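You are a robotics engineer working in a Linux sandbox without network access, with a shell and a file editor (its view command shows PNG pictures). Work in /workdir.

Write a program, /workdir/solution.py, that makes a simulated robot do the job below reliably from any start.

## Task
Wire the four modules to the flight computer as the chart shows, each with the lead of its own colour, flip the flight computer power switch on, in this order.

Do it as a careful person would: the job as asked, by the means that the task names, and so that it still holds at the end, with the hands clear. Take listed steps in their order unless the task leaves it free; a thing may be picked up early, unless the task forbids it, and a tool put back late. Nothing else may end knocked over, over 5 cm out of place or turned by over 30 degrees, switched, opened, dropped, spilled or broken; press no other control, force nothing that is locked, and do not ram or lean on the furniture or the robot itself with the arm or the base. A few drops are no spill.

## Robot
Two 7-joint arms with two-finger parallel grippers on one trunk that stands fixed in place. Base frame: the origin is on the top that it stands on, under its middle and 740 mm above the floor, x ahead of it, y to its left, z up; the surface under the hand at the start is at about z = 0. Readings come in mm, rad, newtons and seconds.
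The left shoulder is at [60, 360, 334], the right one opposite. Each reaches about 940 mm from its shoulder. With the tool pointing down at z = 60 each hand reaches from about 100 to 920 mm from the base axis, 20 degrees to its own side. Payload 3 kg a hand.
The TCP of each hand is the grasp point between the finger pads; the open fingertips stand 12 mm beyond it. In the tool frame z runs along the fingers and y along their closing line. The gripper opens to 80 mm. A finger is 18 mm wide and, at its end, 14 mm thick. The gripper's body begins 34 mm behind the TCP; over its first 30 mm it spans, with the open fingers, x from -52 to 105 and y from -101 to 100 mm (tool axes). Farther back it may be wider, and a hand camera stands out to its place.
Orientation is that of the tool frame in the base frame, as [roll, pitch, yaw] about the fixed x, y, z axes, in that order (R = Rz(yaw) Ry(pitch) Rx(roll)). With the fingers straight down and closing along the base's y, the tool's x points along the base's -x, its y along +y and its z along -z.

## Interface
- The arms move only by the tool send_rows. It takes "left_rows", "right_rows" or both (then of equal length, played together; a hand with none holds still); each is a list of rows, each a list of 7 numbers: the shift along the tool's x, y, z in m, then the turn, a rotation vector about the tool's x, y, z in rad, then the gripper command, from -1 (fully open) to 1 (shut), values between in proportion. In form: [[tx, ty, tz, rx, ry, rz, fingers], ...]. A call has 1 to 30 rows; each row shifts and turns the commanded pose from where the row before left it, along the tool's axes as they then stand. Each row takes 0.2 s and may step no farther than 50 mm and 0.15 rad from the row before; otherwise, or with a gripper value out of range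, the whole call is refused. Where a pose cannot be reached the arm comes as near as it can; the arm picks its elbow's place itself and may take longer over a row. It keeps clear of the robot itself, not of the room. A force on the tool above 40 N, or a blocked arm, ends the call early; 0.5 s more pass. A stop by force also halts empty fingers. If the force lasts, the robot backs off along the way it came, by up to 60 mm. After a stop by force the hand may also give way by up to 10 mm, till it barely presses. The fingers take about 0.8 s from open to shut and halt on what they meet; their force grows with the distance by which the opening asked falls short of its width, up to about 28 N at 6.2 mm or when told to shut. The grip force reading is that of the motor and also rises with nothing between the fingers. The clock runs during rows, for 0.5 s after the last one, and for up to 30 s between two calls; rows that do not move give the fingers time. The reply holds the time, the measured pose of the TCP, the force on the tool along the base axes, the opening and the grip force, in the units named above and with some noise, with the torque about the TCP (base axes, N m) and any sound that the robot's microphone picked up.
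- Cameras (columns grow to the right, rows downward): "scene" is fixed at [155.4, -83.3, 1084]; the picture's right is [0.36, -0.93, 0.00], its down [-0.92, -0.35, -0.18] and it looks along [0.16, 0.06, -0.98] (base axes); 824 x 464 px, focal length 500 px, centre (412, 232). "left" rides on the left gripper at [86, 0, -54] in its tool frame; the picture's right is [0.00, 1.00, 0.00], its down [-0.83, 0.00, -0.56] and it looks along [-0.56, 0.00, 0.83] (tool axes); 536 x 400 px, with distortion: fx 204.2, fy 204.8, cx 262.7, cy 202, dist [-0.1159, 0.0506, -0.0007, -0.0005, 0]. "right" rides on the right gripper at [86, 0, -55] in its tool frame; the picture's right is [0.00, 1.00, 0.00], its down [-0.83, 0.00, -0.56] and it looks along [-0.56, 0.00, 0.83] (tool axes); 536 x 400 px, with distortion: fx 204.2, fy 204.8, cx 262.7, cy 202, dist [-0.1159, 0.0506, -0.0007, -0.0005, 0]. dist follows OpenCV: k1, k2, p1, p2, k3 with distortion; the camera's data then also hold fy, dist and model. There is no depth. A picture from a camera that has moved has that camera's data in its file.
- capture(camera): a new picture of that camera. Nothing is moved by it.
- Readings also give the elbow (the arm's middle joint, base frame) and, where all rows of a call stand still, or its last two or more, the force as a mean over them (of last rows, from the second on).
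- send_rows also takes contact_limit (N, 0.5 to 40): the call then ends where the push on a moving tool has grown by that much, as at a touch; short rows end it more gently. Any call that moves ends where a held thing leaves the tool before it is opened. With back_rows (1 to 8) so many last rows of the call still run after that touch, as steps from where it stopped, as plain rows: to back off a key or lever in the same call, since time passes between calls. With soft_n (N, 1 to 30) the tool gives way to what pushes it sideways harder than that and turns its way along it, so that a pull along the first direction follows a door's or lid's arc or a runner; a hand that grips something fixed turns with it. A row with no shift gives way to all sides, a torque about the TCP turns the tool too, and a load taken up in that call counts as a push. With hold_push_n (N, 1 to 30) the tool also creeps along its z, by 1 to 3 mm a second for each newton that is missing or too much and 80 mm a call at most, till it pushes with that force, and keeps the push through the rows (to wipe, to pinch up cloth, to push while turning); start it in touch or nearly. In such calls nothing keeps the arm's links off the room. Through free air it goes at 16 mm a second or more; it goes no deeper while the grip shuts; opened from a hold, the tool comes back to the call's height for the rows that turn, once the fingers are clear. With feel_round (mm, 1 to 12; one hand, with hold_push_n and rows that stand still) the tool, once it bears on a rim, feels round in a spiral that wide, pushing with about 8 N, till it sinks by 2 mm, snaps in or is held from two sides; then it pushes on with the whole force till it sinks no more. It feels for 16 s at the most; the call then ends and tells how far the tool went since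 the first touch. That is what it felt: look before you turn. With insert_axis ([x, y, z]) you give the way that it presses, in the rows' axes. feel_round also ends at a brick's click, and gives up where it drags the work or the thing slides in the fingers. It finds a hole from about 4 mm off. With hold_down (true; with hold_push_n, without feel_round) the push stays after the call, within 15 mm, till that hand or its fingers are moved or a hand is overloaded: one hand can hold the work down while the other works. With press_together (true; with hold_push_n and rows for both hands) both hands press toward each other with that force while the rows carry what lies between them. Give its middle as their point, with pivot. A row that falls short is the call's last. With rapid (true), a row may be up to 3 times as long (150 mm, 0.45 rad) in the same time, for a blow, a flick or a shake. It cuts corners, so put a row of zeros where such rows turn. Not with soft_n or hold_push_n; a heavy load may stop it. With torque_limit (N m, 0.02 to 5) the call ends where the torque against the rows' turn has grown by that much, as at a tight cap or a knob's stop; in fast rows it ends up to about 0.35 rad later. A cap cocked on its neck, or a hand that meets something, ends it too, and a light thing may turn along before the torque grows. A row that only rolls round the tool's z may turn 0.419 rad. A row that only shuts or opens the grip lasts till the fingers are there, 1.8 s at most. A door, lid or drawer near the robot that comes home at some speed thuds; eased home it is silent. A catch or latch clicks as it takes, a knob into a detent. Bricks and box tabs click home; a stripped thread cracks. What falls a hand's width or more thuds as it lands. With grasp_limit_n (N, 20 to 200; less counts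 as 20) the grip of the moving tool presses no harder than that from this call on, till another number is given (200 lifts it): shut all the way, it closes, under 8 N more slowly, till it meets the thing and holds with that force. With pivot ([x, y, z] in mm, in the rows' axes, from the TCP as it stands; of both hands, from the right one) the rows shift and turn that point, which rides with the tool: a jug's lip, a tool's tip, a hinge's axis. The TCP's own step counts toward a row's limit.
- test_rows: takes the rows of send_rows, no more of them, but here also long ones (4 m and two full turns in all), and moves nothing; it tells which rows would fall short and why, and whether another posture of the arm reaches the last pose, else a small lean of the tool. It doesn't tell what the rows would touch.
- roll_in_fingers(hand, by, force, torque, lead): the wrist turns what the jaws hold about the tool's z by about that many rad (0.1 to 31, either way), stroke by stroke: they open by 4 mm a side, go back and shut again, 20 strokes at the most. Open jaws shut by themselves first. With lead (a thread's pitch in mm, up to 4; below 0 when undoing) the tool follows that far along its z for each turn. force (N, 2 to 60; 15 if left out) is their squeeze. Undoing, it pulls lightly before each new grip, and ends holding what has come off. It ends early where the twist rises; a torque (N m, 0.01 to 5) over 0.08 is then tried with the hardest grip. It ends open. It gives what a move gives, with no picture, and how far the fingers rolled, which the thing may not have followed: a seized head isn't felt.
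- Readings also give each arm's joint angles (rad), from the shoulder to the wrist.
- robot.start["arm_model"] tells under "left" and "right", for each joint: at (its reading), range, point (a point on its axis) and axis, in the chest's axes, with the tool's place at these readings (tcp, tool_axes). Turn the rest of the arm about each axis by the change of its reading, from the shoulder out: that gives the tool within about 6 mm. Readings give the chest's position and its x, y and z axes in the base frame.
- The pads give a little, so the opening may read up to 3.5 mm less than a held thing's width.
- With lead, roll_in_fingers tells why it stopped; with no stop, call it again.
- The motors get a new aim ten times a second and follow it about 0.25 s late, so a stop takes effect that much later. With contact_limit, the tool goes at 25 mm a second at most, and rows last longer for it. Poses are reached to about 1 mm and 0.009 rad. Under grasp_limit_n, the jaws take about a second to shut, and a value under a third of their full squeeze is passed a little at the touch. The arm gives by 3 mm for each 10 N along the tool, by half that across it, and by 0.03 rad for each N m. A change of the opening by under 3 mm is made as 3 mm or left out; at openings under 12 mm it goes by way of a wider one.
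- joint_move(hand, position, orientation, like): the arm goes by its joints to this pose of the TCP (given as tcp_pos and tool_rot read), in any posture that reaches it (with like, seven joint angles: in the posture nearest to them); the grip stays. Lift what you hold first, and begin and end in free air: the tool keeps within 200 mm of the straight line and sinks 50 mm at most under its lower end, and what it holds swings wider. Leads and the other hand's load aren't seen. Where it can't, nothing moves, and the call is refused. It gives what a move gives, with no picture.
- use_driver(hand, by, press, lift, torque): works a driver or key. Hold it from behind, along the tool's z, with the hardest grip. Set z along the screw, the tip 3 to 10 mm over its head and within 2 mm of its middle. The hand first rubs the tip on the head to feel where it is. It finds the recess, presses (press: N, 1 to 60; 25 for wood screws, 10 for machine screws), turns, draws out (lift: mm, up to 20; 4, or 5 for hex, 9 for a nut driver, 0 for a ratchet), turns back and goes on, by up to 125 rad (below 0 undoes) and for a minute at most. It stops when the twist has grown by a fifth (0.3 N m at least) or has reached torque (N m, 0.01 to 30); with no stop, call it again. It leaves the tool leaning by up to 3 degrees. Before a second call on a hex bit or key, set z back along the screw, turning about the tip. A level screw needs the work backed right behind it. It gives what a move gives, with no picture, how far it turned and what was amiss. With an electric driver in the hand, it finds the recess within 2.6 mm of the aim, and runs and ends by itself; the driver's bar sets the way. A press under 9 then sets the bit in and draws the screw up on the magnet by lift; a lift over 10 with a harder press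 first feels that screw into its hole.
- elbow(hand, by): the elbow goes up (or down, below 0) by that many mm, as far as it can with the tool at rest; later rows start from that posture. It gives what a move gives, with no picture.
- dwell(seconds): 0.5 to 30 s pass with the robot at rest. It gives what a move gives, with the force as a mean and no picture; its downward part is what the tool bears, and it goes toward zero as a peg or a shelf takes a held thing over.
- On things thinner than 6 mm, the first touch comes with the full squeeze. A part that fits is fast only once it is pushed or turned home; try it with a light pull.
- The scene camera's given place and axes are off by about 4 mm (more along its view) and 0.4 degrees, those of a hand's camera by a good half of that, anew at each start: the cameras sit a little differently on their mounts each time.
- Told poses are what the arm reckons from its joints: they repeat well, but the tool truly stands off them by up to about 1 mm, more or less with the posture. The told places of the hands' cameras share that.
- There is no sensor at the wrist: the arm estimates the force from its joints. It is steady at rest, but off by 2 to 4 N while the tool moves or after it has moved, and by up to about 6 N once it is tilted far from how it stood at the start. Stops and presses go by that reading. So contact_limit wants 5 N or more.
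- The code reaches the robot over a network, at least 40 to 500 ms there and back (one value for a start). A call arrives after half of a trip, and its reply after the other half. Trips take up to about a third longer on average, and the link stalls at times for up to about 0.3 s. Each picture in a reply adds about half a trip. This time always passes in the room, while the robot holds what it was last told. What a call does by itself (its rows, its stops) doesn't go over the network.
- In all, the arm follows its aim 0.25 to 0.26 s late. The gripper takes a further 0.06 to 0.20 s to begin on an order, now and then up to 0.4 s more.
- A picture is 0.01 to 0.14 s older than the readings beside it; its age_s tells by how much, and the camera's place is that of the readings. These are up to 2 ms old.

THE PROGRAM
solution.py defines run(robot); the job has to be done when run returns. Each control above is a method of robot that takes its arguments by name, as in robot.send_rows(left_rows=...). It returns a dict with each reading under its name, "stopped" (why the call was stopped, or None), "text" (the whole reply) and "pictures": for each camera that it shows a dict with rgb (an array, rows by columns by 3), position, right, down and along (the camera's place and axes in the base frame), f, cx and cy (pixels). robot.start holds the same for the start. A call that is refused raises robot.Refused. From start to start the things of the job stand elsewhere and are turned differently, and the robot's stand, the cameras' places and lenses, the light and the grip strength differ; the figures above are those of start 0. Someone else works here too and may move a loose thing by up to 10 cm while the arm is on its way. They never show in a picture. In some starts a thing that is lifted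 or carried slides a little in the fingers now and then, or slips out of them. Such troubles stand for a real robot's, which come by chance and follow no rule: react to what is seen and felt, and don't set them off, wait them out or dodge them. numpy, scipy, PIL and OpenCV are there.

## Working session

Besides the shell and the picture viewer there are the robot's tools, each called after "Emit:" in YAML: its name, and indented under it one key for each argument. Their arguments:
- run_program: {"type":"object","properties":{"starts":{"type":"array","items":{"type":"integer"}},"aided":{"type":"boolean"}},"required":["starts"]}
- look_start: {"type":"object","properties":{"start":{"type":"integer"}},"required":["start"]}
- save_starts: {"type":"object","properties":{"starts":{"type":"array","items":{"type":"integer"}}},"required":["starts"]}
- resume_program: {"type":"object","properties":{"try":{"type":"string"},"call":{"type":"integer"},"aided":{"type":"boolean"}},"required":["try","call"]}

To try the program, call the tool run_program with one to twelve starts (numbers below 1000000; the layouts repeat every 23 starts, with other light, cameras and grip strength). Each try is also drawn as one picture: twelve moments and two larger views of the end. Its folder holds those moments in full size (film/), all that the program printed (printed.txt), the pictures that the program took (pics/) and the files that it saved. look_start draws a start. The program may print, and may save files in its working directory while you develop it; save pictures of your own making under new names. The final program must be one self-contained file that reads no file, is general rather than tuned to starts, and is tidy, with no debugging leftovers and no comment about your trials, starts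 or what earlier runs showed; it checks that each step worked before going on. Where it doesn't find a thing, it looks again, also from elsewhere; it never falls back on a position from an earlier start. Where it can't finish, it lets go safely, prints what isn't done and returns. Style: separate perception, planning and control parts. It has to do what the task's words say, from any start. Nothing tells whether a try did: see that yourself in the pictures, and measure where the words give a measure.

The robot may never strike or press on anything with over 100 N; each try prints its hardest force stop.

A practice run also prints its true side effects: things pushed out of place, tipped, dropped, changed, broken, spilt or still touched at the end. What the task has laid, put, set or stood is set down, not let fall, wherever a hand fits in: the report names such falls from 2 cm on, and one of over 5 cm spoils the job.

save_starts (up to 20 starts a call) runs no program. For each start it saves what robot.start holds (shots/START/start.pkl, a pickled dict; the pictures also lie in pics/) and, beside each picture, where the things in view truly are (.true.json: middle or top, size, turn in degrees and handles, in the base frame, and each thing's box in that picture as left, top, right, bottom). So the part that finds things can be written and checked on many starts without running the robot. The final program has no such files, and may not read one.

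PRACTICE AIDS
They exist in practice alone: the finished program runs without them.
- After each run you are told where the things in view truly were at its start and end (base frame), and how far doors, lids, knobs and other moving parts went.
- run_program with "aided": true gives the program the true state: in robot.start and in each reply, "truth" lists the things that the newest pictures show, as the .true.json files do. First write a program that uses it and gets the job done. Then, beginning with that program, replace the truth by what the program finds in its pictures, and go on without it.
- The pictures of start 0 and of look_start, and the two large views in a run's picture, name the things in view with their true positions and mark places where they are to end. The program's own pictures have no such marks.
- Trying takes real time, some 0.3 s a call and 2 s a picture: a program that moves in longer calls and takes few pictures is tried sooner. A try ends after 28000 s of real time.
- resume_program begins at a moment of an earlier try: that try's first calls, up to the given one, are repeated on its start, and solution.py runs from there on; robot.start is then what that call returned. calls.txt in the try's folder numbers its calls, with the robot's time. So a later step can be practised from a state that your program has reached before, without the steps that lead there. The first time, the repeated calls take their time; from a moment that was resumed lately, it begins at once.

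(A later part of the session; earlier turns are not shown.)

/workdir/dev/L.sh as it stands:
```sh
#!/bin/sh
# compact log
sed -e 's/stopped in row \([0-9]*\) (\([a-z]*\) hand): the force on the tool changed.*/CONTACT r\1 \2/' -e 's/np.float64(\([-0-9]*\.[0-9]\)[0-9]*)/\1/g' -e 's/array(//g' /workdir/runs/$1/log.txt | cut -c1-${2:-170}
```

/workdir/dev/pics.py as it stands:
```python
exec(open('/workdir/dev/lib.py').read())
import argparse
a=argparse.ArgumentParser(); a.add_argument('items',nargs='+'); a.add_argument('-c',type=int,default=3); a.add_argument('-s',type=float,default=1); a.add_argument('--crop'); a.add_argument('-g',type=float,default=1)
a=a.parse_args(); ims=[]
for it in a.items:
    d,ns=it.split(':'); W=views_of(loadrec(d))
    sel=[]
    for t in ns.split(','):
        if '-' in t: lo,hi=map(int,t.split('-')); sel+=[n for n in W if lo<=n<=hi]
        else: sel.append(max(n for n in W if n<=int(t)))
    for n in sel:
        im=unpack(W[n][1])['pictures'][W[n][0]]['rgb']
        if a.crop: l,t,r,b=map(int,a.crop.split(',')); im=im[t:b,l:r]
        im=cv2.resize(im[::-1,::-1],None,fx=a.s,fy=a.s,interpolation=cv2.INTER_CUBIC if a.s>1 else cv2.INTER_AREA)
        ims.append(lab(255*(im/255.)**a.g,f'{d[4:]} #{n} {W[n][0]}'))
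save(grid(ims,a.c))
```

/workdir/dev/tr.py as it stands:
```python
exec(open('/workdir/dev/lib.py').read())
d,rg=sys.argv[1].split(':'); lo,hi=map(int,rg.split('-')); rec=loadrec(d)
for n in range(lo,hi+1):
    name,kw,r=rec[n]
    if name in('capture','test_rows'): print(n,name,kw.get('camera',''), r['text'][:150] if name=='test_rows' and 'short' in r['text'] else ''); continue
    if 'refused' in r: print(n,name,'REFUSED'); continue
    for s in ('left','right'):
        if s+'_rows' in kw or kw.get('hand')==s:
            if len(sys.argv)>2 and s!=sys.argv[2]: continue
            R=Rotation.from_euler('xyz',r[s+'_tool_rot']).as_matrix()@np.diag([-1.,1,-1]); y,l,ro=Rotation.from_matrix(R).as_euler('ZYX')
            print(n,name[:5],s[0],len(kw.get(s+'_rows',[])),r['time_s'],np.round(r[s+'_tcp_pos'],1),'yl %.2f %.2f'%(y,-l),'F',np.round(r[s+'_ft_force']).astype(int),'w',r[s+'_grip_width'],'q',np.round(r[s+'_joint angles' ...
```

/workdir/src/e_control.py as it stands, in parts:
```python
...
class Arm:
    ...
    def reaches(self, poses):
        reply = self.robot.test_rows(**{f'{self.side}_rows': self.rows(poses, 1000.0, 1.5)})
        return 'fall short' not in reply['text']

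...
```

Emit:
run_program:
  starts: [0,1,2,3,4,5,6,7]
  aided: true

```text
start 0: the program ran to its end; ended at 751 s after 399 calls; force stops 0; side effects: none; picture: runs/018_start0/film.png
truly, at the start (base frame, mm): data lead middle [273.0, 69.0, 4.0]; plug middle [398.0, 128.0, 7.0], turned -92.0 degrees; plug middle [393.0, 2.0, 7.0], turned -90.0 degrees; data lead middle [262.0, -246.0, 3.0]; plug middle [399.0, -238.0, 7.0], turned -114.0 degrees; plug middle [349.0, -352.0, 7.0], turned -114.0 degrees; data lead middle [271.0, 235.0, 3.0]; plug middle [375.0, 325.0, 7.0], turned -76.0 degrees; plug middle [405.0, 205.0, 7.0], turned -76.0 degrees; data lead middle [290.0, -62.0, 3.0]; plug middle [427.0, -52.0, 7.0], turned -105.0 degrees; plug middle [382.0, -161.0, 7.0], turned -114.0 degrees; flight computer power switch middle [497.0, -70.0, 72.0], turned to -0.0 degrees (shut 0.0, open 50.0); wiring chart middle [624.0, 0.0, 171.0], turned -90.0 degrees; brushless motor middle [764.0, 262.0, 178.0], turned 70.0 degrees; propeller middle [880.0, -210.0, 168.0], turned -2.0 degrees
truly, at the end (base frame, mm): data lead middle [362.0, 133.0, 15.0]; plug middle [440.0, 310.0, 24.0], turned -90.0 degrees; plug middle [440.0, -48.0, 25.0], turned -91.0 degrees; data lead middle [360.0, 188.0, 22.0]; plug middle [440.0, 80.0, 24.0], turned -90.0 degrees; plug middle [440.0, 190.0, 24.0], turned -90.0 degrees; data lead middle [357.0, -124.0, 11.0]; plug middle [440.0, -190.0, 24.0], turned -90.0 degrees; plug middle [440.0, -80.0, 25.0], turned -90.0 degrees; data lead middle [347.0, -144.0, 10.0]; plug middle [440.0, 16.0, 24.0], turned -89.0 degrees; plug middle [440.0, -310.0, 24.0], turned -91.0 degrees; flight computer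 power switch middle [513.0, -70.0, 72.0], turned to 49.9 degrees (shut 0.0, open 50.0)
truly, parts that move: flight computer power switch turns from 0 (shut) to 50 (open) degrees: -0 at the start, -0 to 49.9 on the way, 49.9 at the end
Done: all leads are wired and the power is on.

start 1: the program ran to its end; ended at 815 s after 472 calls; force stops 0; side effects: none; picture: runs/018_start1/film.png
truly, at the start (base frame, mm): data lead middle [245.0, 133.0, 3.0]; plug middle [368.0, 196.0, 7.0], turned -90.0 degrees; plug middle [368.0, 72.0, 7.0], turned -91.0 degrees; data lead middle [406.0, -272.0, 3.0]; plug middle [545.0, -287.0, 7.0], turned -124.0 degrees; plug middle [475.0, -389.0, 7.0], turned -124.0 degrees; data lead middle [319.0, 381.0, 3.0]; plug middle [457.0, 383.0, 7.0], turned -116.0 degrees; plug middle [402.0, 271.0, 7.0], turned -116.0 degrees; data lead middle [275.0, -4.0, 3.0]; plug middle [414.0, 14.0, 7.0], turned -111.0 degrees; plug middle [369.0, -101.0, 7.0], turned -111.0 degrees; flight computer power switch middle [497.0, -70.0, 72.0], turned to -0.0 degrees (shut 0.0, open 50.0); brushless motor middle [764.0, 262.0, 178.0], turned 70.0 degrees; wiring chart middle [624.0, 0.0, 171.0], turned -90.0 degrees; sanding stick middle [845.0, 105.0, 167.0], turned 3.0 degrees
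truly, at the end (base frame, mm): data lead middle [360.0, 132.0, 23.0]; plug middle [440.0, 310.0, 23.0], turned -90.0 degrees; plug middle [440.0, -47.0, 24.0], turned -92.0 degrees; data lead middle [336.0, 157.0, 18.0]; plug middle [439.0, 191.0, 23.0], turned 88.0 degrees; plug middle [440.0, 80.0, 24.0], turned -90.0 degrees; data lead middle [338.0, -152.0, 18.0]; plug middle [440.0, -80.0, 25.0], turned -90.0 degrees; plug middle [440.0, -190.0, 24.0], turned 90.0 degrees; data lead middle [346.0, -146.0, 18.0]; plug middle [440.0, 16.0, 24.0], turned -89.0 degrees; plug middle [440.0, -310.0, 24.0], turned -90.0 degrees; flight computer power switch middle [513.0, -70.0, 72.0], turned to 49.9 degrees (shut 0.0, open 50.0)
truly, parts that move: flight computer power switch turns from 0 (shut) to 50 (open) degrees: -0 at the start, -0 to 49.9 on the way, 49.9 at the end
Done: all leads are wired and the power is on.

start 2: the program ran to its end; ended at 807 s after 469 calls; force stops 1, the hardest at 40 N; side effects: none; picture: runs/018_start2/film.png
truly, at the start (base frame, mm): data lead middle [219.0, 45.0, 3.0]; plug middle [320.0, 139.0, 7.0], turned -74.0 degrees; plug middle [354.0, 20.0, 7.0], turned -74.0 degrees; data lead middle [173.0, -168.0, 4.0]; plug middle [300.0, -114.0, 7.0], turned -93.0 degrees; plug middle [292.0, -237.0, 7.0], turned -94.0 degrees; data lead middle [282.0, 249.0, 3.0]; plug middle [416.0, 279.0, 7.0], turned -104.0 degrees; plug middle [385.0, 158.0, 7.0], turned -104.0 degrees; data lead middle [252.0, -112.0, 3.0]; plug middle [371.0, -43.0, 7.0], turned -87.0 degrees; plug middle [378.0, -167.0, 7.0], turned -87.0 degrees; flight computer power switch middle [497.0, -70.0, 72.0], turned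 to -0.0 degrees (shut 0.0, open 50.0); brushless motor middle [756.0, 182.0, 178.0], turned 110.0 degrees; brushless motor middle [764.0, 262.0, 178.0], turned 70.0 degrees; servo middle [870.0, 190.0, 179.0], turned -8.0 degrees
truly, at the end (base frame, mm): data lead middle [360.0, 132.0, 15.0]; plug middle [440.0, 310.0, 24.0], turned -90.0 degrees; plug middle [440.0, -47.0, 25.0], turned -92.0 degrees; data lead middle [379.0, 194.0, 25.0]; plug middle [440.0, 190.0, 24.0], turned 90.0 degrees; plug middle [440.0, 80.0, 24.0], turned -90.0 degrees; data lead middle [360.0, -121.0, 11.0]; plug middle [440.0, -190.0, 24.0], turned -90.0 degrees; plug middle [440.0, -80.0, 24.0], turned -90.0 degrees; data lead middle [348.0, -144.0, 10.0]; plug middle [440.0, 16.0, 24.0], turned -90.0 degrees; plug middle [440.0, -310.0, 24.0], turned -90.0 degrees; flight computer power switch middle [513.0, -70.0, 72.0], turned to 49.9 degrees (shut 0.0, open 50.0)
truly, parts that move: flight computer power switch turns from 0 (shut) to 50 (open) degrees: -0 at the start, -0 to 49.9 on the way, 49.9 at the end; propeller balancer test button slides from 0 (shut) to 3 (open) mm: -0 at the start, -0 to -0 on the way, -0 at the end
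Done: all leads are wired and the power is on.

start 3: the program ran to its end; ended at 894 s after 513 calls; force stops 1, the hardest at 40 N; side effects: none; picture: runs/018_start3/film.png
truly, at the start (base frame, mm): data lead middle [172.0, -97.0, 3.0]; plug middle [249.0, 17.0, 7.0], turned -60.0 degrees; plug middle [310.0, -91.0, 7.0], turned -60.0 degrees; data lead middle [342.0, -347.0, 3.0]; plug middle [445.0, -256.0, 7.0], turned -75.0 degrees; plug middle [477.0, -376.0, 7.0], turned -75.0 degrees; data lead middle [282.0, 328.0, 3.0]; plug middle [418.0, 304.0, 7.0], turned -127.0 degrees; plug middle [344.0, 205.0, 7.0], turned -127.0 degrees; data lead middle [301.0, -26.0, 4.0]; plug middle [430.0, -6.0, 7.0], turned -113.0 degrees; plug middle [381.0, -120.0, 7.0], turned -113.0 degrees; flight computer power switch middle [497.0, -70.0, 72.0], turned to -0.0 degrees (shut 0.0, open 50.0); brushless motor middle [764.0, 262.0, 178.0], turned 70.0 degrees; wiring chart middle [624.0, 0.0, 171.0], turned -90.0 degrees; servo middle [870.0, 190.0, 179.0], turned -8.0 degrees
truly, at the end (base frame, mm): data lead middle [360.0, 132.0, 12.0]; plug middle [440.0, 310.0, 24.0], turned -89.0 degrees; plug middle [440.0, -47.0, 25.0], turned -92.0 degrees; data lead middle [355.0, 152.0, 33.0]; plug middle [440.0, 190.0, 24.0], turned 90.0 degrees; plug middle [440.0, 81.0, 23.0], turned -91.0 degrees; data lead middle [352.0, -85.0, 14.0]; plug middle [440.0, -190.0, 24.0], turned -90.0 degrees; plug middle [438.0, -81.0, 25.0], turned -89.0 degrees; data lead middle [352.0, -136.0, 11.0]; plug middle [440.0, 16.0, 24.0], turned -90.0 degrees; plug middle [439.0, -308.0, 24.0], turned -97.0 degrees; flight computer power switch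 middle [513.0, -70.0, 72.0], turned to 49.9 degrees (shut 0.0, open 50.0)
truly, parts that move: flight computer power switch turns from 0 (shut) to 50 (open) degrees: -0 at the start, -0 to 49.9 on the way, 49.9 at the end
Done: all leads are wired and the power is on.

start 4: the program ran to its end; ended at 901 s after 529 calls; force stops 0; side effects: rig red plug lidar is still touched; rig yellow lead is still touched; picture: runs/018_start4/film.png
truly, at the start (base frame, mm): data lead middle [286.0, 233.0, 3.0]; plug middle [418.0, 273.0, 7.0], turned -100.0 degrees; plug middle [396.0, 151.0, 7.0], turned -100.0 degrees; data lead middle [149.0, -187.0, 3.0]; plug middle [256.0, -101.0, 7.0], turned -78.0 degrees; plug middle [281.0, -223.0, 7.0], turned -78.0 degrees; data lead middle [287.0, 402.0, 3.0]; plug middle [419.0, 443.0, 7.0], turned -99.0 degrees; plug middle [399.0, 321.0, 7.0], turned -99.0 degrees; data lead middle [340.0, -11.0, 3.0]; plug middle [431.0, 92.0, 7.0], turned -68.0 degrees; plug middle [478.0, -23.0, 7.0], turned -68.0 degrees; flight computer power switch middle [497.0, 30.0, 72.0], turned to -0.0 degrees (shut 0.0, open 50.0); wiring chart middle [624.0, 100.0, 171.0], turned -90.0 degrees; propeller balancer test button middle [810.0, 118.0, 197.0], slid to -0.0 (shut 0.0, open 3.0); brushless motor middle [764.0, 362.0, 178.0], turned 70.0 degrees
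truly, at the end (base frame, mm): data lead middle [300.0, 136.0, 7.0]; plug middle [385.0, 272.0, 7.0], turned -64.0 degrees; plug middle [440.0, 52.0, 25.0], turned -91.0 degrees; data lead middle [383.0, 293.0, 17.0]; plug middle [440.0, 290.0, 22.0], turned 90.0 degrees; plug middle [440.0, 180.0, 24.0], turned -90.0 degrees; data lead middle [331.0, -49.0, 9.0]; plug middle [440.0, 20.0, 24.0], turned -90.0 degrees; plug middle [279.0, -166.0, 7.0], turned 164.0 degrees; data lead middle [350.0, -47.0, 9.0]; plug middle [440.0, 116.0, 24.0], turned -90.0 degrees; plug middle [440.0, -210.0, 24.0], turned -91.0 degrees; flight computer power switch middle [497.0, 30.0, 72.0], turned to -0.0 degrees (shut 0.0, open 50.0); wiring chart middle [624.0, 100.0, 171.0], turned -90.0 degrees
truly, parts that move: flight computer power switch turns from 0 (shut) to 50 (open) degrees: -0 at the start, -0 to -0 on the way, -0 at the end; propeller balancer test button slides from 0 (shut) to 3 (open) mm: -0 at the start, -0 to -0 on the way, -0 at the end
CRASH in move
    self.reply = self.robot.send_rows(**{f'{self.side}_rows': rows[first:first + 30]}, **options)
                 ~~~~~~~~~~~~~~~~~~~~^^^^^^^^^^^^^^^^^^^^^^^^^^^^^^^^^^^^^^^^^^^^^^^^^^^^^^^^^^^^
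  File "solution.py", line 1359, in call
    if (r.get('time_s') or 0) > _CAP: raise SystemExit('time cap')
                                      ^^^^^^^^^^^^^^^^^^^^^^^^^^^^
SystemExit: time cap

start 5: the program ran to its end; ended at 900 s after 462 calls; force stops 0; side effects: none; picture: runs/018_start5/film.png
truly, at the start (base frame, mm): data lead middle [207.0, 36.0, 4.0]; plug middle [343.0, 58.0, 7.0], turned -107.0 degrees; plug middle [306.0, -60.0, 7.0], turned -108.0 degrees; data lead middle [361.0, -348.0, 3.0]; plug middle [466.0, -258.0, 7.0], turned -76.0 degrees; plug middle [496.0, -379.0, 7.0], turned -76.0 degrees; data lead middle [267.0, 206.0, 3.0]; plug middle [376.0, 291.0, 7.0], turned -79.0 degrees; plug middle [400.0, 169.0, 7.0], turned -79.0 degrees; data lead middle [206.0, -71.0, 3.0]; plug middle [329.0, -10.0, 7.0], turned -90.0 degrees; plug middle [328.0, -134.0, 7.0], turned -90.0 degrees; flight computer power switch middle [497.0, -70.0, 72.0], turned to -0.0 degrees (shut 0.0, open 50.0); brushless motor middle [764.0, 262.0, 178.0], turned 70.0 degrees; brushless motor middle [756.0, 182.0, 178.0], turned 110.0 degrees; black servo horn middle [890.0, 262.0, 202.0], turned to 25.0 degrees (shut -60.0, open 60.0)
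truly, at the end (base frame, mm): data lead middle [269.0, 224.0, 6.0]; plug middle [440.0, 310.0, 24.0], turned -90.0 degrees; plug middle [281.0, 48.0, 7.0], turned -130.0 degrees; data lead middle [367.0, 70.0, 14.0]; plug middle [438.0, 187.0, 23.0], turned 99.0 degrees; plug middle [440.0, 80.0, 24.0], turned -90.0 degrees; data lead middle [294.0, -57.0, 10.0]; plug middle [317.0, -190.0, 8.0], turned 48.0 degrees; plug middle [438.0, -75.0, 24.0], turned -106.0 degrees; data lead middle [359.0, -131.0, 10.0]; plug middle [440.0, 16.0, 24.0], turned -90.0 degrees; plug middle [440.0, -310.0, 24.0], turned -90.0 degrees; flight computer power switch middle [497.0, -70.0, 72.0], turned to -0.0 degrees (shut 0.0, open 50.0); wiring chart middle [624.0, 0.0, 171.0], turned -90.0 degrees
truly, parts that move: flight computer power switch turns from 0 (shut) to 50 (open) degrees: -0 at the start, -0 to -0 on the way, -0 at the end; black servo horn turns from -60 (shut) to 60 (open) degrees: 25 at the start, 25 to 25 on the way, 25 at the end
CRASH in move
    self.reply = self.robot.send_rows(**{f'{self.side}_rows': rows[first:first + 30]}, **options)
                 ~~~~~~~~~~~~~~~~~~~~^^^^^^^^^^^^^^^^^^^^^^^^^^^^^^^^^^^^^^^^^^^^^^^^^^^^^^^^^^^^
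  File "solution.py", line 1359, in call
    if (r.get('time_s') or 0) > _CAP: raise SystemExit('time cap')
                                      ^^^^^^^^^^^^^^^^^^^^^^^^^^^^
SystemExit: time cap

start 6: the program ran to its end; ended at 900 s after 487 calls; force stops 0; side effects: none; picture: runs/018_start6/film.png
truly, at the start (base frame, mm): data lead middle [263.0, 140.0, 3.0]; plug middle [399.0, 159.0, 7.0], turned -109.0 degrees; plug middle [359.0, 42.0, 7.0], turned -109.0 degrees; data lead middle [330.0, -402.0, 3.0]; plug middle [415.0, -294.0, 7.0], turned -65.0 degrees; plug middle [467.0, -407.0, 7.0], turned -65.0 degrees; data lead middle [361.0, 369.0, 3.0]; plug middle [498.0, 362.0, 7.0], turned -120.0 degrees; plug middle [437.0, 254.0, 7.0], turned -120.0 degrees; data lead middle [264.0, -144.0, 3.0]; plug middle [370.0, -56.0, 7.0], turned -77.0 degrees; plug middle [398.0, -177.0, 7.0], turned -77.0 degrees; flight computer power switch middle [497.0, -70.0, 72.0], turned to -0.0 degrees (shut 0.0, open 50.0); brushless motor middle [764.0, 262.0, 178.0], turned 70.0 degrees; brushless motor middle [756.0, 182.0, 178.0], turned 110.0 degrees; propeller middle [880.0, -210.0, 168.0], turned -2.0 degrees
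truly, at the end (base frame, mm): data lead middle [303.0, 41.0, 7.0]; plug middle [400.0, 156.0, 7.0], turned -81.0 degrees; plug middle [440.0, -48.0, 24.0], turned -90.0 degrees; data lead middle [372.0, 185.0, 17.0]; plug middle [440.0, 190.0, 24.0], turned 90.0 degrees; plug middle [440.0, 80.0, 24.0], turned -90.0 degrees; data lead middle [340.0, -158.0, 17.0]; plug middle [440.0, -80.0, 24.0], turned -90.0 degrees; plug middle [440.0, -190.0, 24.0], turned 90.0 degrees; data lead middle [347.0, -147.0, 16.0]; plug middle [440.0, 16.0, 24.0], turned -90.0 degrees; plug middle [440.0, -310.0, 24.0], turned -90.0 degrees; flight computer power switch middle [497.0, -70.0, 72.0], turned to -0.0 degrees (shut 0.0, open 50.0); wiring chart middle [624.0, 0.0, 171.0], turned -90.0 degrees
truly, parts that move: flight computer power switch turns from 0 (shut) to 50 (open) degrees: -0 at the start, -0 to -0 on the way, -0 at the end
CRASH in move
    self.reply = self.robot.send_rows(**{f'{self.side}_rows': rows[first:first + 30]}, **options)
                 ~~~~~~~~~~~~~~~~~~~~^^^^^^^^^^^^^^^^^^^^^^^^^^^^^^^^^^^^^^^^^^^^^^^^^^^^^^^^^^^^
  File "solution.py", line 1359, in call
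    if (r.get('time_s') or 0) > _CAP: raise SystemExit('time cap')
                                      ^^^^^^^^^^^^^^^^^^^^^^^^^^^^
SystemExit: time cap

start 7: the program ran to its end; ended at 903 s after 527 calls; force stops 0; side effects: none; picture: runs/018_start7/film.png
truly, at the start (base frame, mm): data lead middle [211.0, 156.0, 5.0]; plug middle [337.0, 211.0, 7.0], turned -93.0 degrees; plug middle [331.0, 87.0, 7.0], turned -91.0 degrees; data lead middle [256.0, -223.0, 3.0]; plug middle [386.0, -178.0, 7.0], turned -98.0 degrees; plug middle [369.0, -301.0, 7.0], turned -98.0 degrees; data lead middle [268.0, 203.0, 3.0]; plug middle [372.0, 311.0, 7.0], turned -68.0 degrees; plug middle [387.0, 192.0, 7.0], turned -61.0 degrees; data lead middle [289.0, 69.0, 3.0]; plug middle [427.0, 63.0, 7.0], turned -117.0 degrees; plug middle [366.0, -44.0, 7.0], turned -120.0 degrees; flight computer power switch middle [497.0, -20.0, 72.0], turned to -0.0 degrees (shut 0.0, open 50.0); brushless motor middle [764.0, 312.0, 178.0], turned 70.0 degrees; brushless motor middle [756.0, 232.0, 178.0], turned 110.0 degrees; wiring chart middle [624.0, 50.0, 171.0], turned -90.0 degrees
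truly, at the end (base frame, mm): data lead middle [275.0, 196.0, 19.0]; plug middle [311.0, 110.0, 10.0], turned 176.0 degrees; plug middle [404.0, 155.0, 7.0], turned -100.0 degrees; data lead middle [340.0, 223.0, 10.0]; plug middle [440.0, 240.0, 24.0], turned 90.0 degrees; plug middle [411.0, 107.0, 7.0], turned 29.0 degrees; data lead middle [287.0, -212.0, 7.0]; plug middle [421.0, -139.0, 9.0], turned -69.0 degrees; plug middle [335.0, -147.0, 7.0], turned -33.0 degrees; data lead middle [220.0, 616.0, 2.0]; plug middle [311.0, 565.0, 7.0], turned -150.0 degrees; plug middle [276.0, 477.0, 9.0], turned -150.0 degrees; flight computer power switch middle [497.0, -20.0, 72.0], turned to -0.0 degrees (shut 0.0, open 50.0); wiring chart middle [624.0, 50.0, 171.0], turned -90.0 degrees; brushless motor middle [756.0, 232.0, 178.0], turned 110.0 degrees; brushless motor middle [764.0, 312.0, 178.0], turned 70.0 degrees
truly, parts that move: flight computer power switch turns from 0 (shut) to 50 (open) degrees: -0 at the start, -0 to -0 on the way, -0 at the end; propeller balancer test button slides from 0 (shut) to 3 (open) mm: -0 at the start, -0 to -0 on the way, -0 at the end
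CRASH  lean=lean))
    ~~~~~~~~~~~~~~^^^^^^^^^^^^^^^^^^^^^^^^^^^^^^^^^^^^^^^^^^^^^^^^^^^^^^^^^^^
  File "solution.py", line 1042, in move_both
    reply = self.robot.send_rows(left_rows=left, right_rows=right)
  File "solution.py", line 1359, in call
    if (r.get('time_s') or 0) > _CAP: raise SystemExit('time cap')
                                      ^^^^^^^^^^^^^^^^^^^^^^^^^^^^
SystemExit: time cap
```

```bash
cd /workdir; cat > dev/S.sh <<'E'
#!/bin/sh
# one line per move
/workdir/dev/L.sh $1 400 | grep -vE " sits | calib| module (red|green|blue|yellow) | chart " | python3 -c "
import sys,re
out=''
for l in sys.stdin:
    l=l.strip(); w=l.split()
    if len(w)<2: continue
    k=w[1]; rest=' '.join(w[2:])
    rest=re.sub(r'\s+',' ',rest).replace('[ ','[').replace('. ',' ').replace('.]',']').replace('.0,',',').replace('.0]',']').replace(', False','').replace(' False','' if k=='pick' else ' NO').replace('the ','').replace(' module','-m')
    if k=='lead': out+='\n'+w[0]+' '+re.sub(r' \[\[.*','',rest).replace(', ',',')
    elif k=='MOVE': out+=' => '+' '.join(rest.split()[1:])
    elif k=='pick': out+=' |pk '+rest.split('] ')[-1]
    elif k=='pinch': out+=' |pz '+rest.split()[-1]
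    elif k=='push': out+=' |push '+re.sub(r'^(port .|\w+-m) ','',rest)
    elif k=='held': out+=' |held '+re.sub(r'(\.\d)\d',r'\1',rest)
    elif k=='.':
        if 'CONTACT' in rest and 'heard' not in rest: out+=' c'+w[0][1:]
        elif 'test_rows' in rest: out+=' t!'
        elif rest.endswith('heard: snap'): pass
        else: out+=' <'+w[0]+' '+' '.join(rest.split()[2:])[:${2:-70}]+'>'
    else: out+=' |'+w[0]+' '+k+' '+rest[:60]
print(out)
"
E
chmod +x dev/S.sh; for s in 0 1; do echo == $s; dev/S.sh 018_start$s; done
```

```text
== 0

#44 green 430 [([375,325],15,1),([406,205],14,1)] => right 35 [406 205] 14 port F 8.0 0.14 |pk 0.78 |held [1.2 -0 0.2] [0.1 1.3 -0.1] 0.8 19.1 <#60 heard: snap CONTACT r12 right> |push True [0.8 -1.2 0 ]
#67 green 430 [None,([362,274],67,1)] => right 15 [362 274] 67 green-m 8.0 0 |pk 0.87 |held [0.3 -0 -1.0] [0.0 2.7 -0.0] 0.5 19.1 c83 |push NO [-8 -0 -0.3] |held [0.4 0 -0.9] [0 2.7 -0.0] 0.6 19.1 <#92 right tool went since first touch: [9.3, -1.6, 0.6] heard: snap stoppe> |push True [1.7 -1.4 0.1]
#102 yellow 430 [([351,-352],-23,1),([399,-238],-24,1)] => left 47 [399 -238] -24 port A 8.0 0.14 |pk 0.96 |held [0.4 0 0.7] [-0.0 -1.0 0.0] 1.0 19.1 |push True [0.7 -0.2 0.3]
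#124 yellow 435 [None,([328,-272],-61,0.89)] => left 8 [328 -272] -61 yellow-m 8.0 0.28 |pk 0.99 |held [0.2 -0 0.3] [0.0 -0.3 -0.0] 1.0 19.1 |push True [0.8 0.2 0.7]
#159 blue 490 [([382,-161],-25,0.94),([428,-50],170,0.9)] => right 0 [382 -161] -25 blue-m 8.0 0 |#162 SETBACK plug does not lie free where it was seen
#174 blue 490 [([382,-160],-25,0.97),([428,-50],165,0.9)] => right 0 [382 -160] -25 blue-m 8.0 0 |#177 SETBACK plug does not lie free where it was seen
#185 blue 495 [([382,-160],-25,0.97),([428,-50],169,0.9)] => right 212 [390 -38] -10 drag [310 -43] |pz 12.1]
#207 blue 430 [([382,-161],-22,1),([350,-36],-1,0.98)] => left 0 [350 -36] -1 port C 8.0 0 |pk 0.98 |held [0.2 0 -0.2] [-0.0 0.8 0.0] 1.0 19.1 |push True [1 -0.1 -0.5]
#230 blue 435 [None,([382,-161],-21,0.94)] => left 250 [242 -110] -37 drag [211 67] c237 |pz 12.3] c242
#252 blue 435 [None,([269,-64],-61,0.83)] => right 15 [269 -64] -61 blue-m 8.0 0 |pk 0.9 |held [1.4 0 0.4] [-0.0 0.6 -0.0] 0.5 19.3 <#266 heard: snap CONTACT r12 right> |push True [-0 -0.6 -0 ]
#276 red 430 [([398,127],-1,1),([392,4],-5,0.85)] => left 51 [398 127] -1 red-m 8.0 0.28 |pk 1.0 |held [1 0 0.7] [-0.0 0.3 0.0] 1.0 19.1 <#296 heard: snap CONTACT r12 left> |push True [1.3 -0.2 0.3]
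#304 red 435 [None,([394,5],-34,0.67)] => left 187 [359 30] -38 drag [299 26] |#307 SETBACK left arm was stopped on its way
#318 red 435 [None,([394,5],-35,0.67)] => right 108 [394 5] -35 [315 -12] 8.0 0.28 |#321 SETBACK plug does not lie free where it was seen
#329 red 430 [None,([392,9],-32,0.62,True)] => left 190 [348 39] -39 drag [289 33] c336 |pz 12.2]
#354 red 435 [None,([336,12],-37,1)] => right 0 [336 12] -37 port E 24.3 0.0 |pk 1.0 |held [0.9 -0.1 0.5] [0.0 -0.7 -0.1] 1.0 5.9 |push True [1.1 -0.6 -1.1] |#388 switch [41.38 -69.93 74.77] <#391 heard: click> |#391 pushed [42.64 -70.23 81.84] True |#398 switch [58.62 -69.93 72.92] |#399 END 1367
== 1

#41 green 425 [([402,271],-26,1),([455,381],-26,0.97)] => left 246 [421 398] -43 drag [361 403] c48 |pz 12.3]
#60 green 420 [([394,385],-29,1),([402,271],-26,1)] => left 50 [394 385] -29 port F 8.0 0.14 |pk 0.95 |held [0.0 -0 -0.8] [0.0 2.0 0 ] 1.0 19.2 <#77 heard: snap CONTACT r12 left> |push True [1.2 0.1 0.8]
#85 green 430 [None,([399,243],30,0.95)] => right 0 [399 243] 30 green-m 8.0 0 |#88 SETBACK right arm was stopped on its way
#93 green 430 [None,([399,244],31,0.95)] => right 0 [399 244] 31 green-m 8.0 0 |pk 0.77 |held [-0.7 0 -1.4] [-0 2.4 0 ] 0.8 19.2 |push True [0.8 -0.7 -0.5]
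#113 yellow 475 [([474,-389],-33,1),None] t! t! => left 266 [333 -258] -89 drag [186 -196] |pz 11.8] c125
#134 yellow 430 [([427,-360],-27,1),([524,-251],-2,1)] => left 237 [387 -223] -17 drag [269 -240] |#137 SETBACK left arm was stopped on its way
#142 yellow 425 [([427,-360],-27,1),([524,-251],-2,1)] => left 244 [369 -217] -19 drag [231 -236] c149 |pz 11.9]
#165 yellow 430 [([382,-338],-12,1),([389,-257],-4,1)] => right 30 [382 -338] -12 port A 8.0 0 |pk 0.99 |held [0.8 -0 0.2] [0.0 0.4 -0.0] 1.0 19.2 <#184 heard: snap CONTACT r12 right> |push True [-0 -0.2 0.4]
#191 yellow 430 [None,([387,-241],-22,1)] => left 8 [387 -241] -22 yellow-m 8.0 0.28 |#194 SETBACK left arm was stopped on its way
#199 yellow 425 [None,([387,-241],-25,1)] => left 193 [350 -223] -25 drag [312 -233] c206 |pz 11.9]
#220 yellow 440 [None,([346,-250],-36,1)] => left 8 [346 -250] -36 yellow-m 8.0 0.28 |pk 0.98 |held [0.3 -0 -0.0] [0.0 0.7 -0.1] 1.0 19.2 <#237 heard: snap CONTACT r11 left> |push True [-2.5 0.4 0.3]
#248 blue 435 [([413,15],-21,1),([369,-101],-20,0.78)] => left 4 [413 15] -21 port C 8.0 0.14 |pk 0.95 |held [-0.9 0.0 -1.5] [0.0 2.0 -0.1] 1.0 19.2 <#264 heard: snap CONTACT r12 left> |push True [-1 0.1 0.5]
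#272 blue 435 [None,([368,-101],-11,0.8)] => right 186 [330 -94] -7 drag [271 -84] |pz 11.8]
#301 blue 440 [None,([310,-89],-9,1)] => right 0 [310 -89] -9 blue-m 8.0 0 |pk 1.0 |held [0.0 0 -0.5] [-0.0 1.3 0.1] 0.8 19.2 |push True [0.1 -0.3 0.2]
#326 red 430 [([367,196],2,1),([368,73],-2,0.9)] => right 0 [368 73] -2 port E 24.3 0.0 |pk 1.0 |held [0.7 -0.0 0.4] [0.2 -0.5 -0.2] 1.0 5.4 |push True [0.8 -0.5 -1.4]
#351 red 435 [None,([368,194],31,1)] => left 51 [368 194] 31 red-m 8.0 0.28 |pk 0.76 |#362 SETBACK fingers did not close on lead alone
#372 red 435 [None,([379,213],49,1)] => left 51 [379 213] 49 red-m 8.0 0.28 |#376 SETBACK plug does not lie free where it was seen
#384 red 435 [None,([378,213],49,1)] => right 237 [278 122] 39 drag [213 -1] |#387 SETBACK right arm was stopped on its way
#395 red 440 [None,([379,212],49,1)] => right 249 [252 98] 57 drag [186 -26] c403 |pz ]
#424 red 445 [None,([292,108],52,1)] => left 51 [292 108] 52 red-m 8.0 0.28 |pk 1.0 |held [0.7 0 -0.1] [-0.0 1.9 0.0] 1.0 19.2 <#441 heard: snap CONTACT r12 left> |push True [0.2 0.7 0.9] |#461 switch [41.22 -69.6 74.9 ] <#464 heard: click> |#464 pushed [42.11 -69.47 81.71] True |#471 switch [59.24 -69.63 73.12] |#472 END 1497
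```

```bash
cd /workdir && for s in 4 7; do echo == $s; dev/S.sh 018_start$s | cut -c1-260; done; python3 dev/tr.py 018_start1:86-88; python3 dev/tr.py 018_start1:135-137; python3 dev/tr.py 018_start1:192-194;  python3 dev/tr.py 018_start0:305-307
```

```text
== 4

#41 green 430 [([398,322],-9,0.95),([418,445],-10,0.93)] => left 4 [418 445] -10 port F 8.0 0.14 |pk 0.91 |held [0.7 -0 0.1 ] [0.0 1.0 -0.0] 0.9 19.2 |push True [1.9 -0.6 -0.2]
#65 green 440 [None,([393,303],28,1)] => right 235 [285 234] 31 drag [212 139] |#68 SETBACK right arm was stopped on its way
#73 green 440 [None,([393,303],28,1)] => right 238 [276 229] 36 drag [203 134] |pz 12.4] c85
#92 green 375 [None,([283,245],56,0.85)] => right 0 [283 245] 56 green-m 8.0 0 |pk 0.76 |held [0 0 0] [0 0 0] 0.0 19.2
#124 green 240 [None,([384,-113],-20,0.76)] => right 0 [384 -113] -20 green-m 8.0 0 |pk 0.82 |held [0.4 0 0.2] [-0.0 -0.1 0.0] 0.6 19.4 c143 |push NO [-2.9 0.4 0.7] |held [1 -0 0.6] [0.0 -0.3 -0.0] 0.6 19.4 <#152 right tool went since first touch: [3.5, -0.1, 
#172 green 235 [None,([390,-114],-22,0.8)] => right 193 [356 -104] -36 drag [327 -131] c179 |pz 12.6] |#181 SETBACK fingers did not close on lead alone
#197 green 235 [None,([390,-114],-22,0.73)] => right 0 [390 -114] -22 green-m 8.0 0 |pk 0.65 |held [1.1 0 0.8] [-0.0 -0.4 0.0] 0.7 19.6 c214 |push NO [-4.3 0.3 -0.1] |held [1.1 0 0.8] [-0.0 -0.4 0.0] 0.7 19.6 <#223 right tool went since first touch: [1.9, 2.5,
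#243 green 245 [None,([389,-113],-23,0.69)] => right 200 [344 -105] -48 drag [318 -136] c250 |pz 16.2] |#252 SETBACK fingers did not close on lead alone
#262 yellow 430 [([283,-223],11,1),([237,-102],13,0.64)] => left 0 [283 -223] 11 port A 8.0 0 |pk 0.97 |held [0.7 -0 0.7] [0.1 -0.7 -0.2] 1.0 19.2 |push True [0.9 -0.5 0.4]
#288 yellow 335 [None,([253,-56],-97,0.97,True)] => right 233 [251 41] -82 drag [185 117] c295 |pz 12.5]
#311 yellow 415 [None,([234,34],-59,1)] => right 35 [234 34] -59 yellow-m 8.0 0.28 |pk 1.0 |held [-0.1 -0 0.5] [0.0 -1.5 -0.0] 0.5 19.1 <#329 heard: snap CONTACT r12 right> |push True [1.4 0.4 0.3]
#337 blue 430 [([432,93],23,1),([478,-23],16,0.98)] => right 209 [387 -59] 21 drag [287 -62] c344 |pz 12.6]
#356 blue 425 [([385,-47],13,1),([432,93],24,1)] => right 0 [385 -47] 13 blue-m 8.0 0 |pk 0.99 |held [0.8 0 0.7 ] [-0.0 -0.5 0.1] 0.9 19.2 |push True [1.8 0.6 -0.2]
#382 blue 440 [None,([431,90],36,0.98)] => left 205 [384 55] 21 drag [329 79] c389 |pz 12.3]
#407 blue 430 [None,([364,93],33,1)] => left 0 [364 93] 33 port C 8.0 0 |pk 0.8 |#418 SETBACK plug slipped from fingers c420
#427 blue 430 [None,([363,116],37,0.97)] => left 0 [363 116] 37 port C 8.0 0 |pk 0.81 |held [0.0 -0 0.1] [0.0 -0.3 -0.0] 0.9 19.2 <#441 heard: snap CONTACT r12 left> |push True [2.4 -0.7 0.2]
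#451 red 430 [([403,150],21,1),([389,256],45,0.61,True)] => left 0 [403 150] 21 port E 24.3 0.0 |pk 0.85 |held [1.5 0.5 1.0] [0.4 -1.3 0.3] 1.0 5.8 |push True [1.6 -0.2 -2 ]
#477 red 435 [None,([389,255],44,0.63,True)] => right 193 [358 245] 5 drag [318 246] |pz 12.5]
#496 red 440 [None,([361,251],23,1)] => right 113 [361 251] 23 [386 266] 8.0 0 |pk 1.0
#522 red 435 [None,([388,267],24,0.88)] => left 102 [388 267] 24 [386 266] 8.0 0 |pk 1.0 |#529 CRASH Traceback (most recent call last): |File "solution.py", line 1365, in run |try: _run(_Rec(robot))  |File "solution.py", line 1324, in run |File "solution.py", 
== 7

#44 green 430 [([372,310],21,1),([388,191],30,1)] => right 24 [388 191] 30 port F 8.0 0.14 |#47 SETBACK right arm was stopped on its way
#55 green 430 [([372,310],21,1),([387,192],30,1)] => left 63 [372 310] 21 green-m 8.0 0 |pk 0.9 |held [0 0 0] [0 0 0] 0.0 19.2
#88 green 245 [([353,136],58,1),([363,-114],-48,1)] => right 0 [363 -114] -48 green-m 8.0 0 |pk 1.0 |held [2.2 0 0.3] [-0.0 1.8 0.0] 0.7 19.2 |push True [3.3 -0.7 -0 ]
#111 green 305 [None,([346,118],66,0.91)] => right 243 [304 42] 53 drag [237 -81] |#114 SETBACK right arm was stopped on its way
#120 green 305 [None,([346,118],67,0.93)] => left 253 [294 26] 82 drag [194 26] c126 |#126 SETBACK left arm was stopped on its way
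#135 green 305 [None,([346,117],67,0.91)] => left 239 [296 17] -63 drag [242 -90] c142 |pz 16.3]
#163 green 240 [None,([328,54],66,0.84)] => right 233 [310 -31] -41 drag [292 -109] c170 |pz 12.6] |#172 SETBACK fingers did not close on lead alone
#188 green 240 [None,([328,54],66,0.84)] => right 236 [316 -38] -45 drag [306 -117] c195 |pz 12.4] |#197 SETBACK fingers did not close on lead alone
#207 yellow 430 [([371,-300],-8,1),([387,-177],-6,1)] => left 32 [371 -300] -8 port A 8.0 0 |pk 1.0 |held [0.4 -0 0.4 ] [0.0 -0.3 -0.0] 1.0 19.2 <#227 heard: snap CONTACT r12 left> |push True [1.2 0.1 -0 ]
#235 yellow 440 [None,([393,-152],-30,1)] => right 20 [393 -152] -30 yellow-m 8.0 0.28 |pk 1.0 |held [1.3 0 1.6] [-0.0 -0.8 0.0] 1.0 19.1 |push True [1.7 -0.6 0.4]
#260 blue 430 [([433,-47],21,1),([433,66],7,1)] => left 4 [433 66] 7 port C 8.0 0.14 |#264 SETBACK plug does not lie free where it was seen
#269 blue 435 [([433,-47],20,1),([433,67],7,1)] => left 21 [433 -47] 20 blue-m 8.0 0.28 |#273 SETBACK plug does not lie free where it was seen
#281 blue 430 [([433,-47],21,1),([433,66],5,1)] => right 184 [387 -64] 17 drag [350 -51] c288 |pz 12.6]
#301 blue 425 [([398,-51],3,1),([432,67],7,1)] => right 0 [398 -51] 3 blue-m 8.0 0 |pk 1.0 |held [0.8 0 0.4] [-0.0 -0.1 0.1] 0.6 19.2 |push True [1.8 -0.3 0.5]
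#324 blue 440 [None,([415,64],37,1)] t! => left 477 [283 -141] -83 drag [303 -300] c332 |pz 12.5] c337 <#341 heard: pop, pop>
#366 blue 170 [([384,561],180,1),None] => left 209 [535 598] 1 drag [336 609] c373 |pz 12.4]
#391 blue 415 [([410,443],-119,0.87),([259,474],-121,0.71)] => left 213 [433 491] 69 drag [304 585] |pz 12.5]
#418 blue 105 [([328,533],-66,0.91),None] => left 215 [296 610] -72 drag [269 639] |pz 12.3]
#446 red 145 [([311,109],-67,1,True),([413,147],-13,1)] => left 57 [413 147] -13 red-m 8.0 0.28 |pk 0.99 c456 |#456 SETBACK left arm was stopped on its way <#457 heard: pop> c458
#487 yellow 170 [None,([412,106],-64,0.84)] => right 245 [370 230] 43 drag [251 95] |#490 SETBACK right arm was stopped on its way
#504 yellow 170 [None,([412,106],-64,0.87)] => right 248 [383 237] 20 drag [236 102] |pz 12.3] |#513 SETBACK fingers did not close on lead alone |#527 CRASH Traceback (most recent call last): |File "solution.py", line 1365, in run |try: _run(_Rec(robot))  |Fil
table, = self.trace(colour,views,doubts // 2) |File "solution.py", line 1159, in trace |views = views + self.look_down(frame, *further[count]) |File "solution.py", line 1053, in look_down |self.move_both(lambda arm: frame @ hand((x, y * arm.sign, z), lean=lean
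86 send_ l 9 137.3 [340.4 561.4 297.9] yl -0.00 -0.00 F [ 0  0 -2] w 80.0 q [ 0.1 -0.8 -0.7  2.7 -0.5  1.2 -0.2]   
86 send_ r 9 137.3 [ 338.1 -559.7  298.4] yl -0.01 -0.00 F [ 1 -1  0] w 80.0 q [-0.3 -0.6 -0.4  2.7 -0.2  1.  -0.4]   
87 test_rows  
88 send_ r 21 142.5 [391.  236.9  68.5] yl 0.53 -0.11 F [ 0 -1  0] w 30.7 q [ 0.7  0.9  0.4  1.5 -0.3  0.9  0.7]   
135 send_ l 9 238.0 [340.1 560.9 299.2] yl -0.01 -0.00 F [-1 -1 -1] w 80.0 q [ 0.2 -0.8 -0.8  2.7 -0.6  1.2 -0.2]   
135 send_ r 9 238.0 [ 339.9 -559.7  301. ] yl -0.00 0.00 F [1 0 0] w 80.0 q [-0.4 -0.6 -0.3  2.7 -0.2  1.  -0.5]   
136 test_rows  
137 send_ l 20 243.4 [ 391.7 -221.7   70.9] yl -0.29 -0.10 F [ 1  0 -1] w 17.6 q [1.  0.8 0.  1.6 0.1 0.8 0.7]   
192 send_ l 9 347.8 [340.3 560.4 298. ] yl 0.00 -0.00 F [0 1 1] w 80.0 q [ 0.2 -0.8 -0.7  2.7 -0.5  1.2 -0.2]   
192 send_ r 9 347.8 [ 340.5 -560.9  297.2] yl -0.00 0.00 F [ 2 -1  0] w 79.7 q [-0.1 -0.7 -0.5  2.7 -0.3  1.1 -0.3]   
193 test_rows  
194 send_ l 21 353.2 [ 376.9 -235.4   69.5] yl -0.39 -0.10 F [ 0  1 -1] w 30.7 q [1.  0.8 0.  1.6 0.  0.8 0.6]   
305 send_ l 9 582.0 [341.  559.9 299.1] yl -0.01 -0.00 F [ 1 -1  0] w 80.0 q [-0.2 -0.6 -0.4  2.7 -0.3  1.  -0.4]   
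305 send_ r 9 582.0 [ 340.5 -560.6  299. ] yl 0.00 0.00 F [ 2 -1  0] w 79.8 q [-0.  -0.7 -0.6  2.7 -0.4  1.1 -0.3]   
306 test_rows  
307 send_ l 16 586.7 [361.4  32.9  71.3] yl -0.65 -0.10 F [2 0 0] w 18.5 q [ 0.5  0.3  0.3  2.5 -0.2  0.5  0.3]   
```

```bash
cd /workdir && python3 dev/pics.py 018_start4:64,91,105,122,140,170 018_start7:109,160,322,327,345,346 -c 4 -s 0.75; python3 dev/tr.py 018_start7:326-343
```

```text
326 test_rows  left hand would fall short: row 5, 6 (row 5: the arm would meet the robot's body; short by 18.0 mm and 0.017 rad; no clear posture reaches the last po
327 test_rows  
328 send_ l 20 577.1 [ 285.  -141.8   76.6] yl -1.45 -0.10 F [ 0 -1  1] w 18.1 q [ 0.8  0.5  0.3  2.1 -0.3  0.7 -0.1]   
329 capture left 
330 send_ l 1 579.9 [ 285.3 -140.8   33. ] yl -1.45 -0.00 F [-2  0  0] w 18.1 q [ 0.9  0.6  0.3  2.2 -0.3  0.4 -0.1]   
331 send_ l 5 581.6 [ 285.1 -141.3   15.8] yl -1.45 0.00 F [-2 -1  0] w 18.1 q [ 0.9  0.6  0.2  2.2 -0.4  0.4 -0.1]   
332 send_ l 7 583.7 [ 285.9 -140.9   12.5] yl -1.45 0.01 F [-3  0  1] w 18.1 q [ 0.9  0.6  0.2  2.2 -0.4  0.4 -0.1] STOP  
333 send_ l 1 584.6 [ 286.2 -140.9   13.6] yl -1.45 0.01 F [-3 -1  1] w 18.1 q [ 0.9  0.6  0.2  2.2 -0.4  0.4 -0.1]   
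334 send_ l 1 585.7 [ 286.2 -140.8   13.4] yl -1.45 0.01 F [-3 -1  1] w 2.6 q [ 0.9  0.6  0.2  2.2 -0.4  0.4 -0.1]   
335 send_ l 13 593.6 [ 301.8 -299.7   33.6] yl -1.13 -0.01 F [0 1 0] w 2.6 q [ 1.   0.9  0.2  1.5 -0.2  0.8  0.2]   
336 send_ l 1 594.5 [ 301.4 -299.2   33.1] yl -1.13 0.01 F [0 1 0] w 2.6 q [ 1.   0.9  0.2  1.5 -0.2  0.7  0.2]   
337 send_ l 5 596.5 [ 302.2 -299.8   16.3] yl -1.13 0.01 F [-2 -1  1] w 2.5 q [ 1.   0.9  0.2  1.5 -0.2  0.7  0.2] STOP  
338 send_ l 1 597.6 [ 302.2 -299.8   16.5] yl -1.13 0.01 F [-2 -1  1] w 14.5 q [ 1.   0.9  0.2  1.5 -0.2  0.7  0.2]   
339 send_ l 3 598.9 [ 301.6 -299.3   45.8] yl -1.13 0.01 F [-2 -1 -1] w 14.6 q [ 1.   0.9  0.2  1.5 -0.2  0.7  0.2]   
340 send_ l 5 600.7 [ 400.1 -299.7  160. ] yl -1.13 -0.00 F [-2  1 -1] w 14.5 q [ 0.9  0.8  0.2  1.3 -0.2  1.   0.1]   
341 send_ l 20 606.1 [338.  560.1 300.3] yl 0.00 -0.00 F [-1 -1  0] w 14.5 q [-0.1 -0.7 -0.5  2.7 -0.4  1.1 -0.3]   heard: pop, pop
341 send_ r 20 606.1 [ 341.  -560.1  300.8] yl 0.00 0.00 F [2 2 0] w 80.0 q [-0.4 -0.6 -0.2  2.7 -0.2  1.  -0.5]   heard: pop, pop
342 send_ l 10 609.6 [400.2 250.7 229.1] yl 0.00 -0.15 F [-1  1  0] w 80.0 q [ 0.3 -0.4 -0.   2.7  0.   0.9  0.3]   
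342 send_ r 10 609.6 [ 400.3 -150.5  227.4] yl -0.00 -0.15 F [-1  1  1] w 80.0 q [ 0.1 -0.2  0.4  2.6  0.2  0.9  0.4]   
343 capture left 
```

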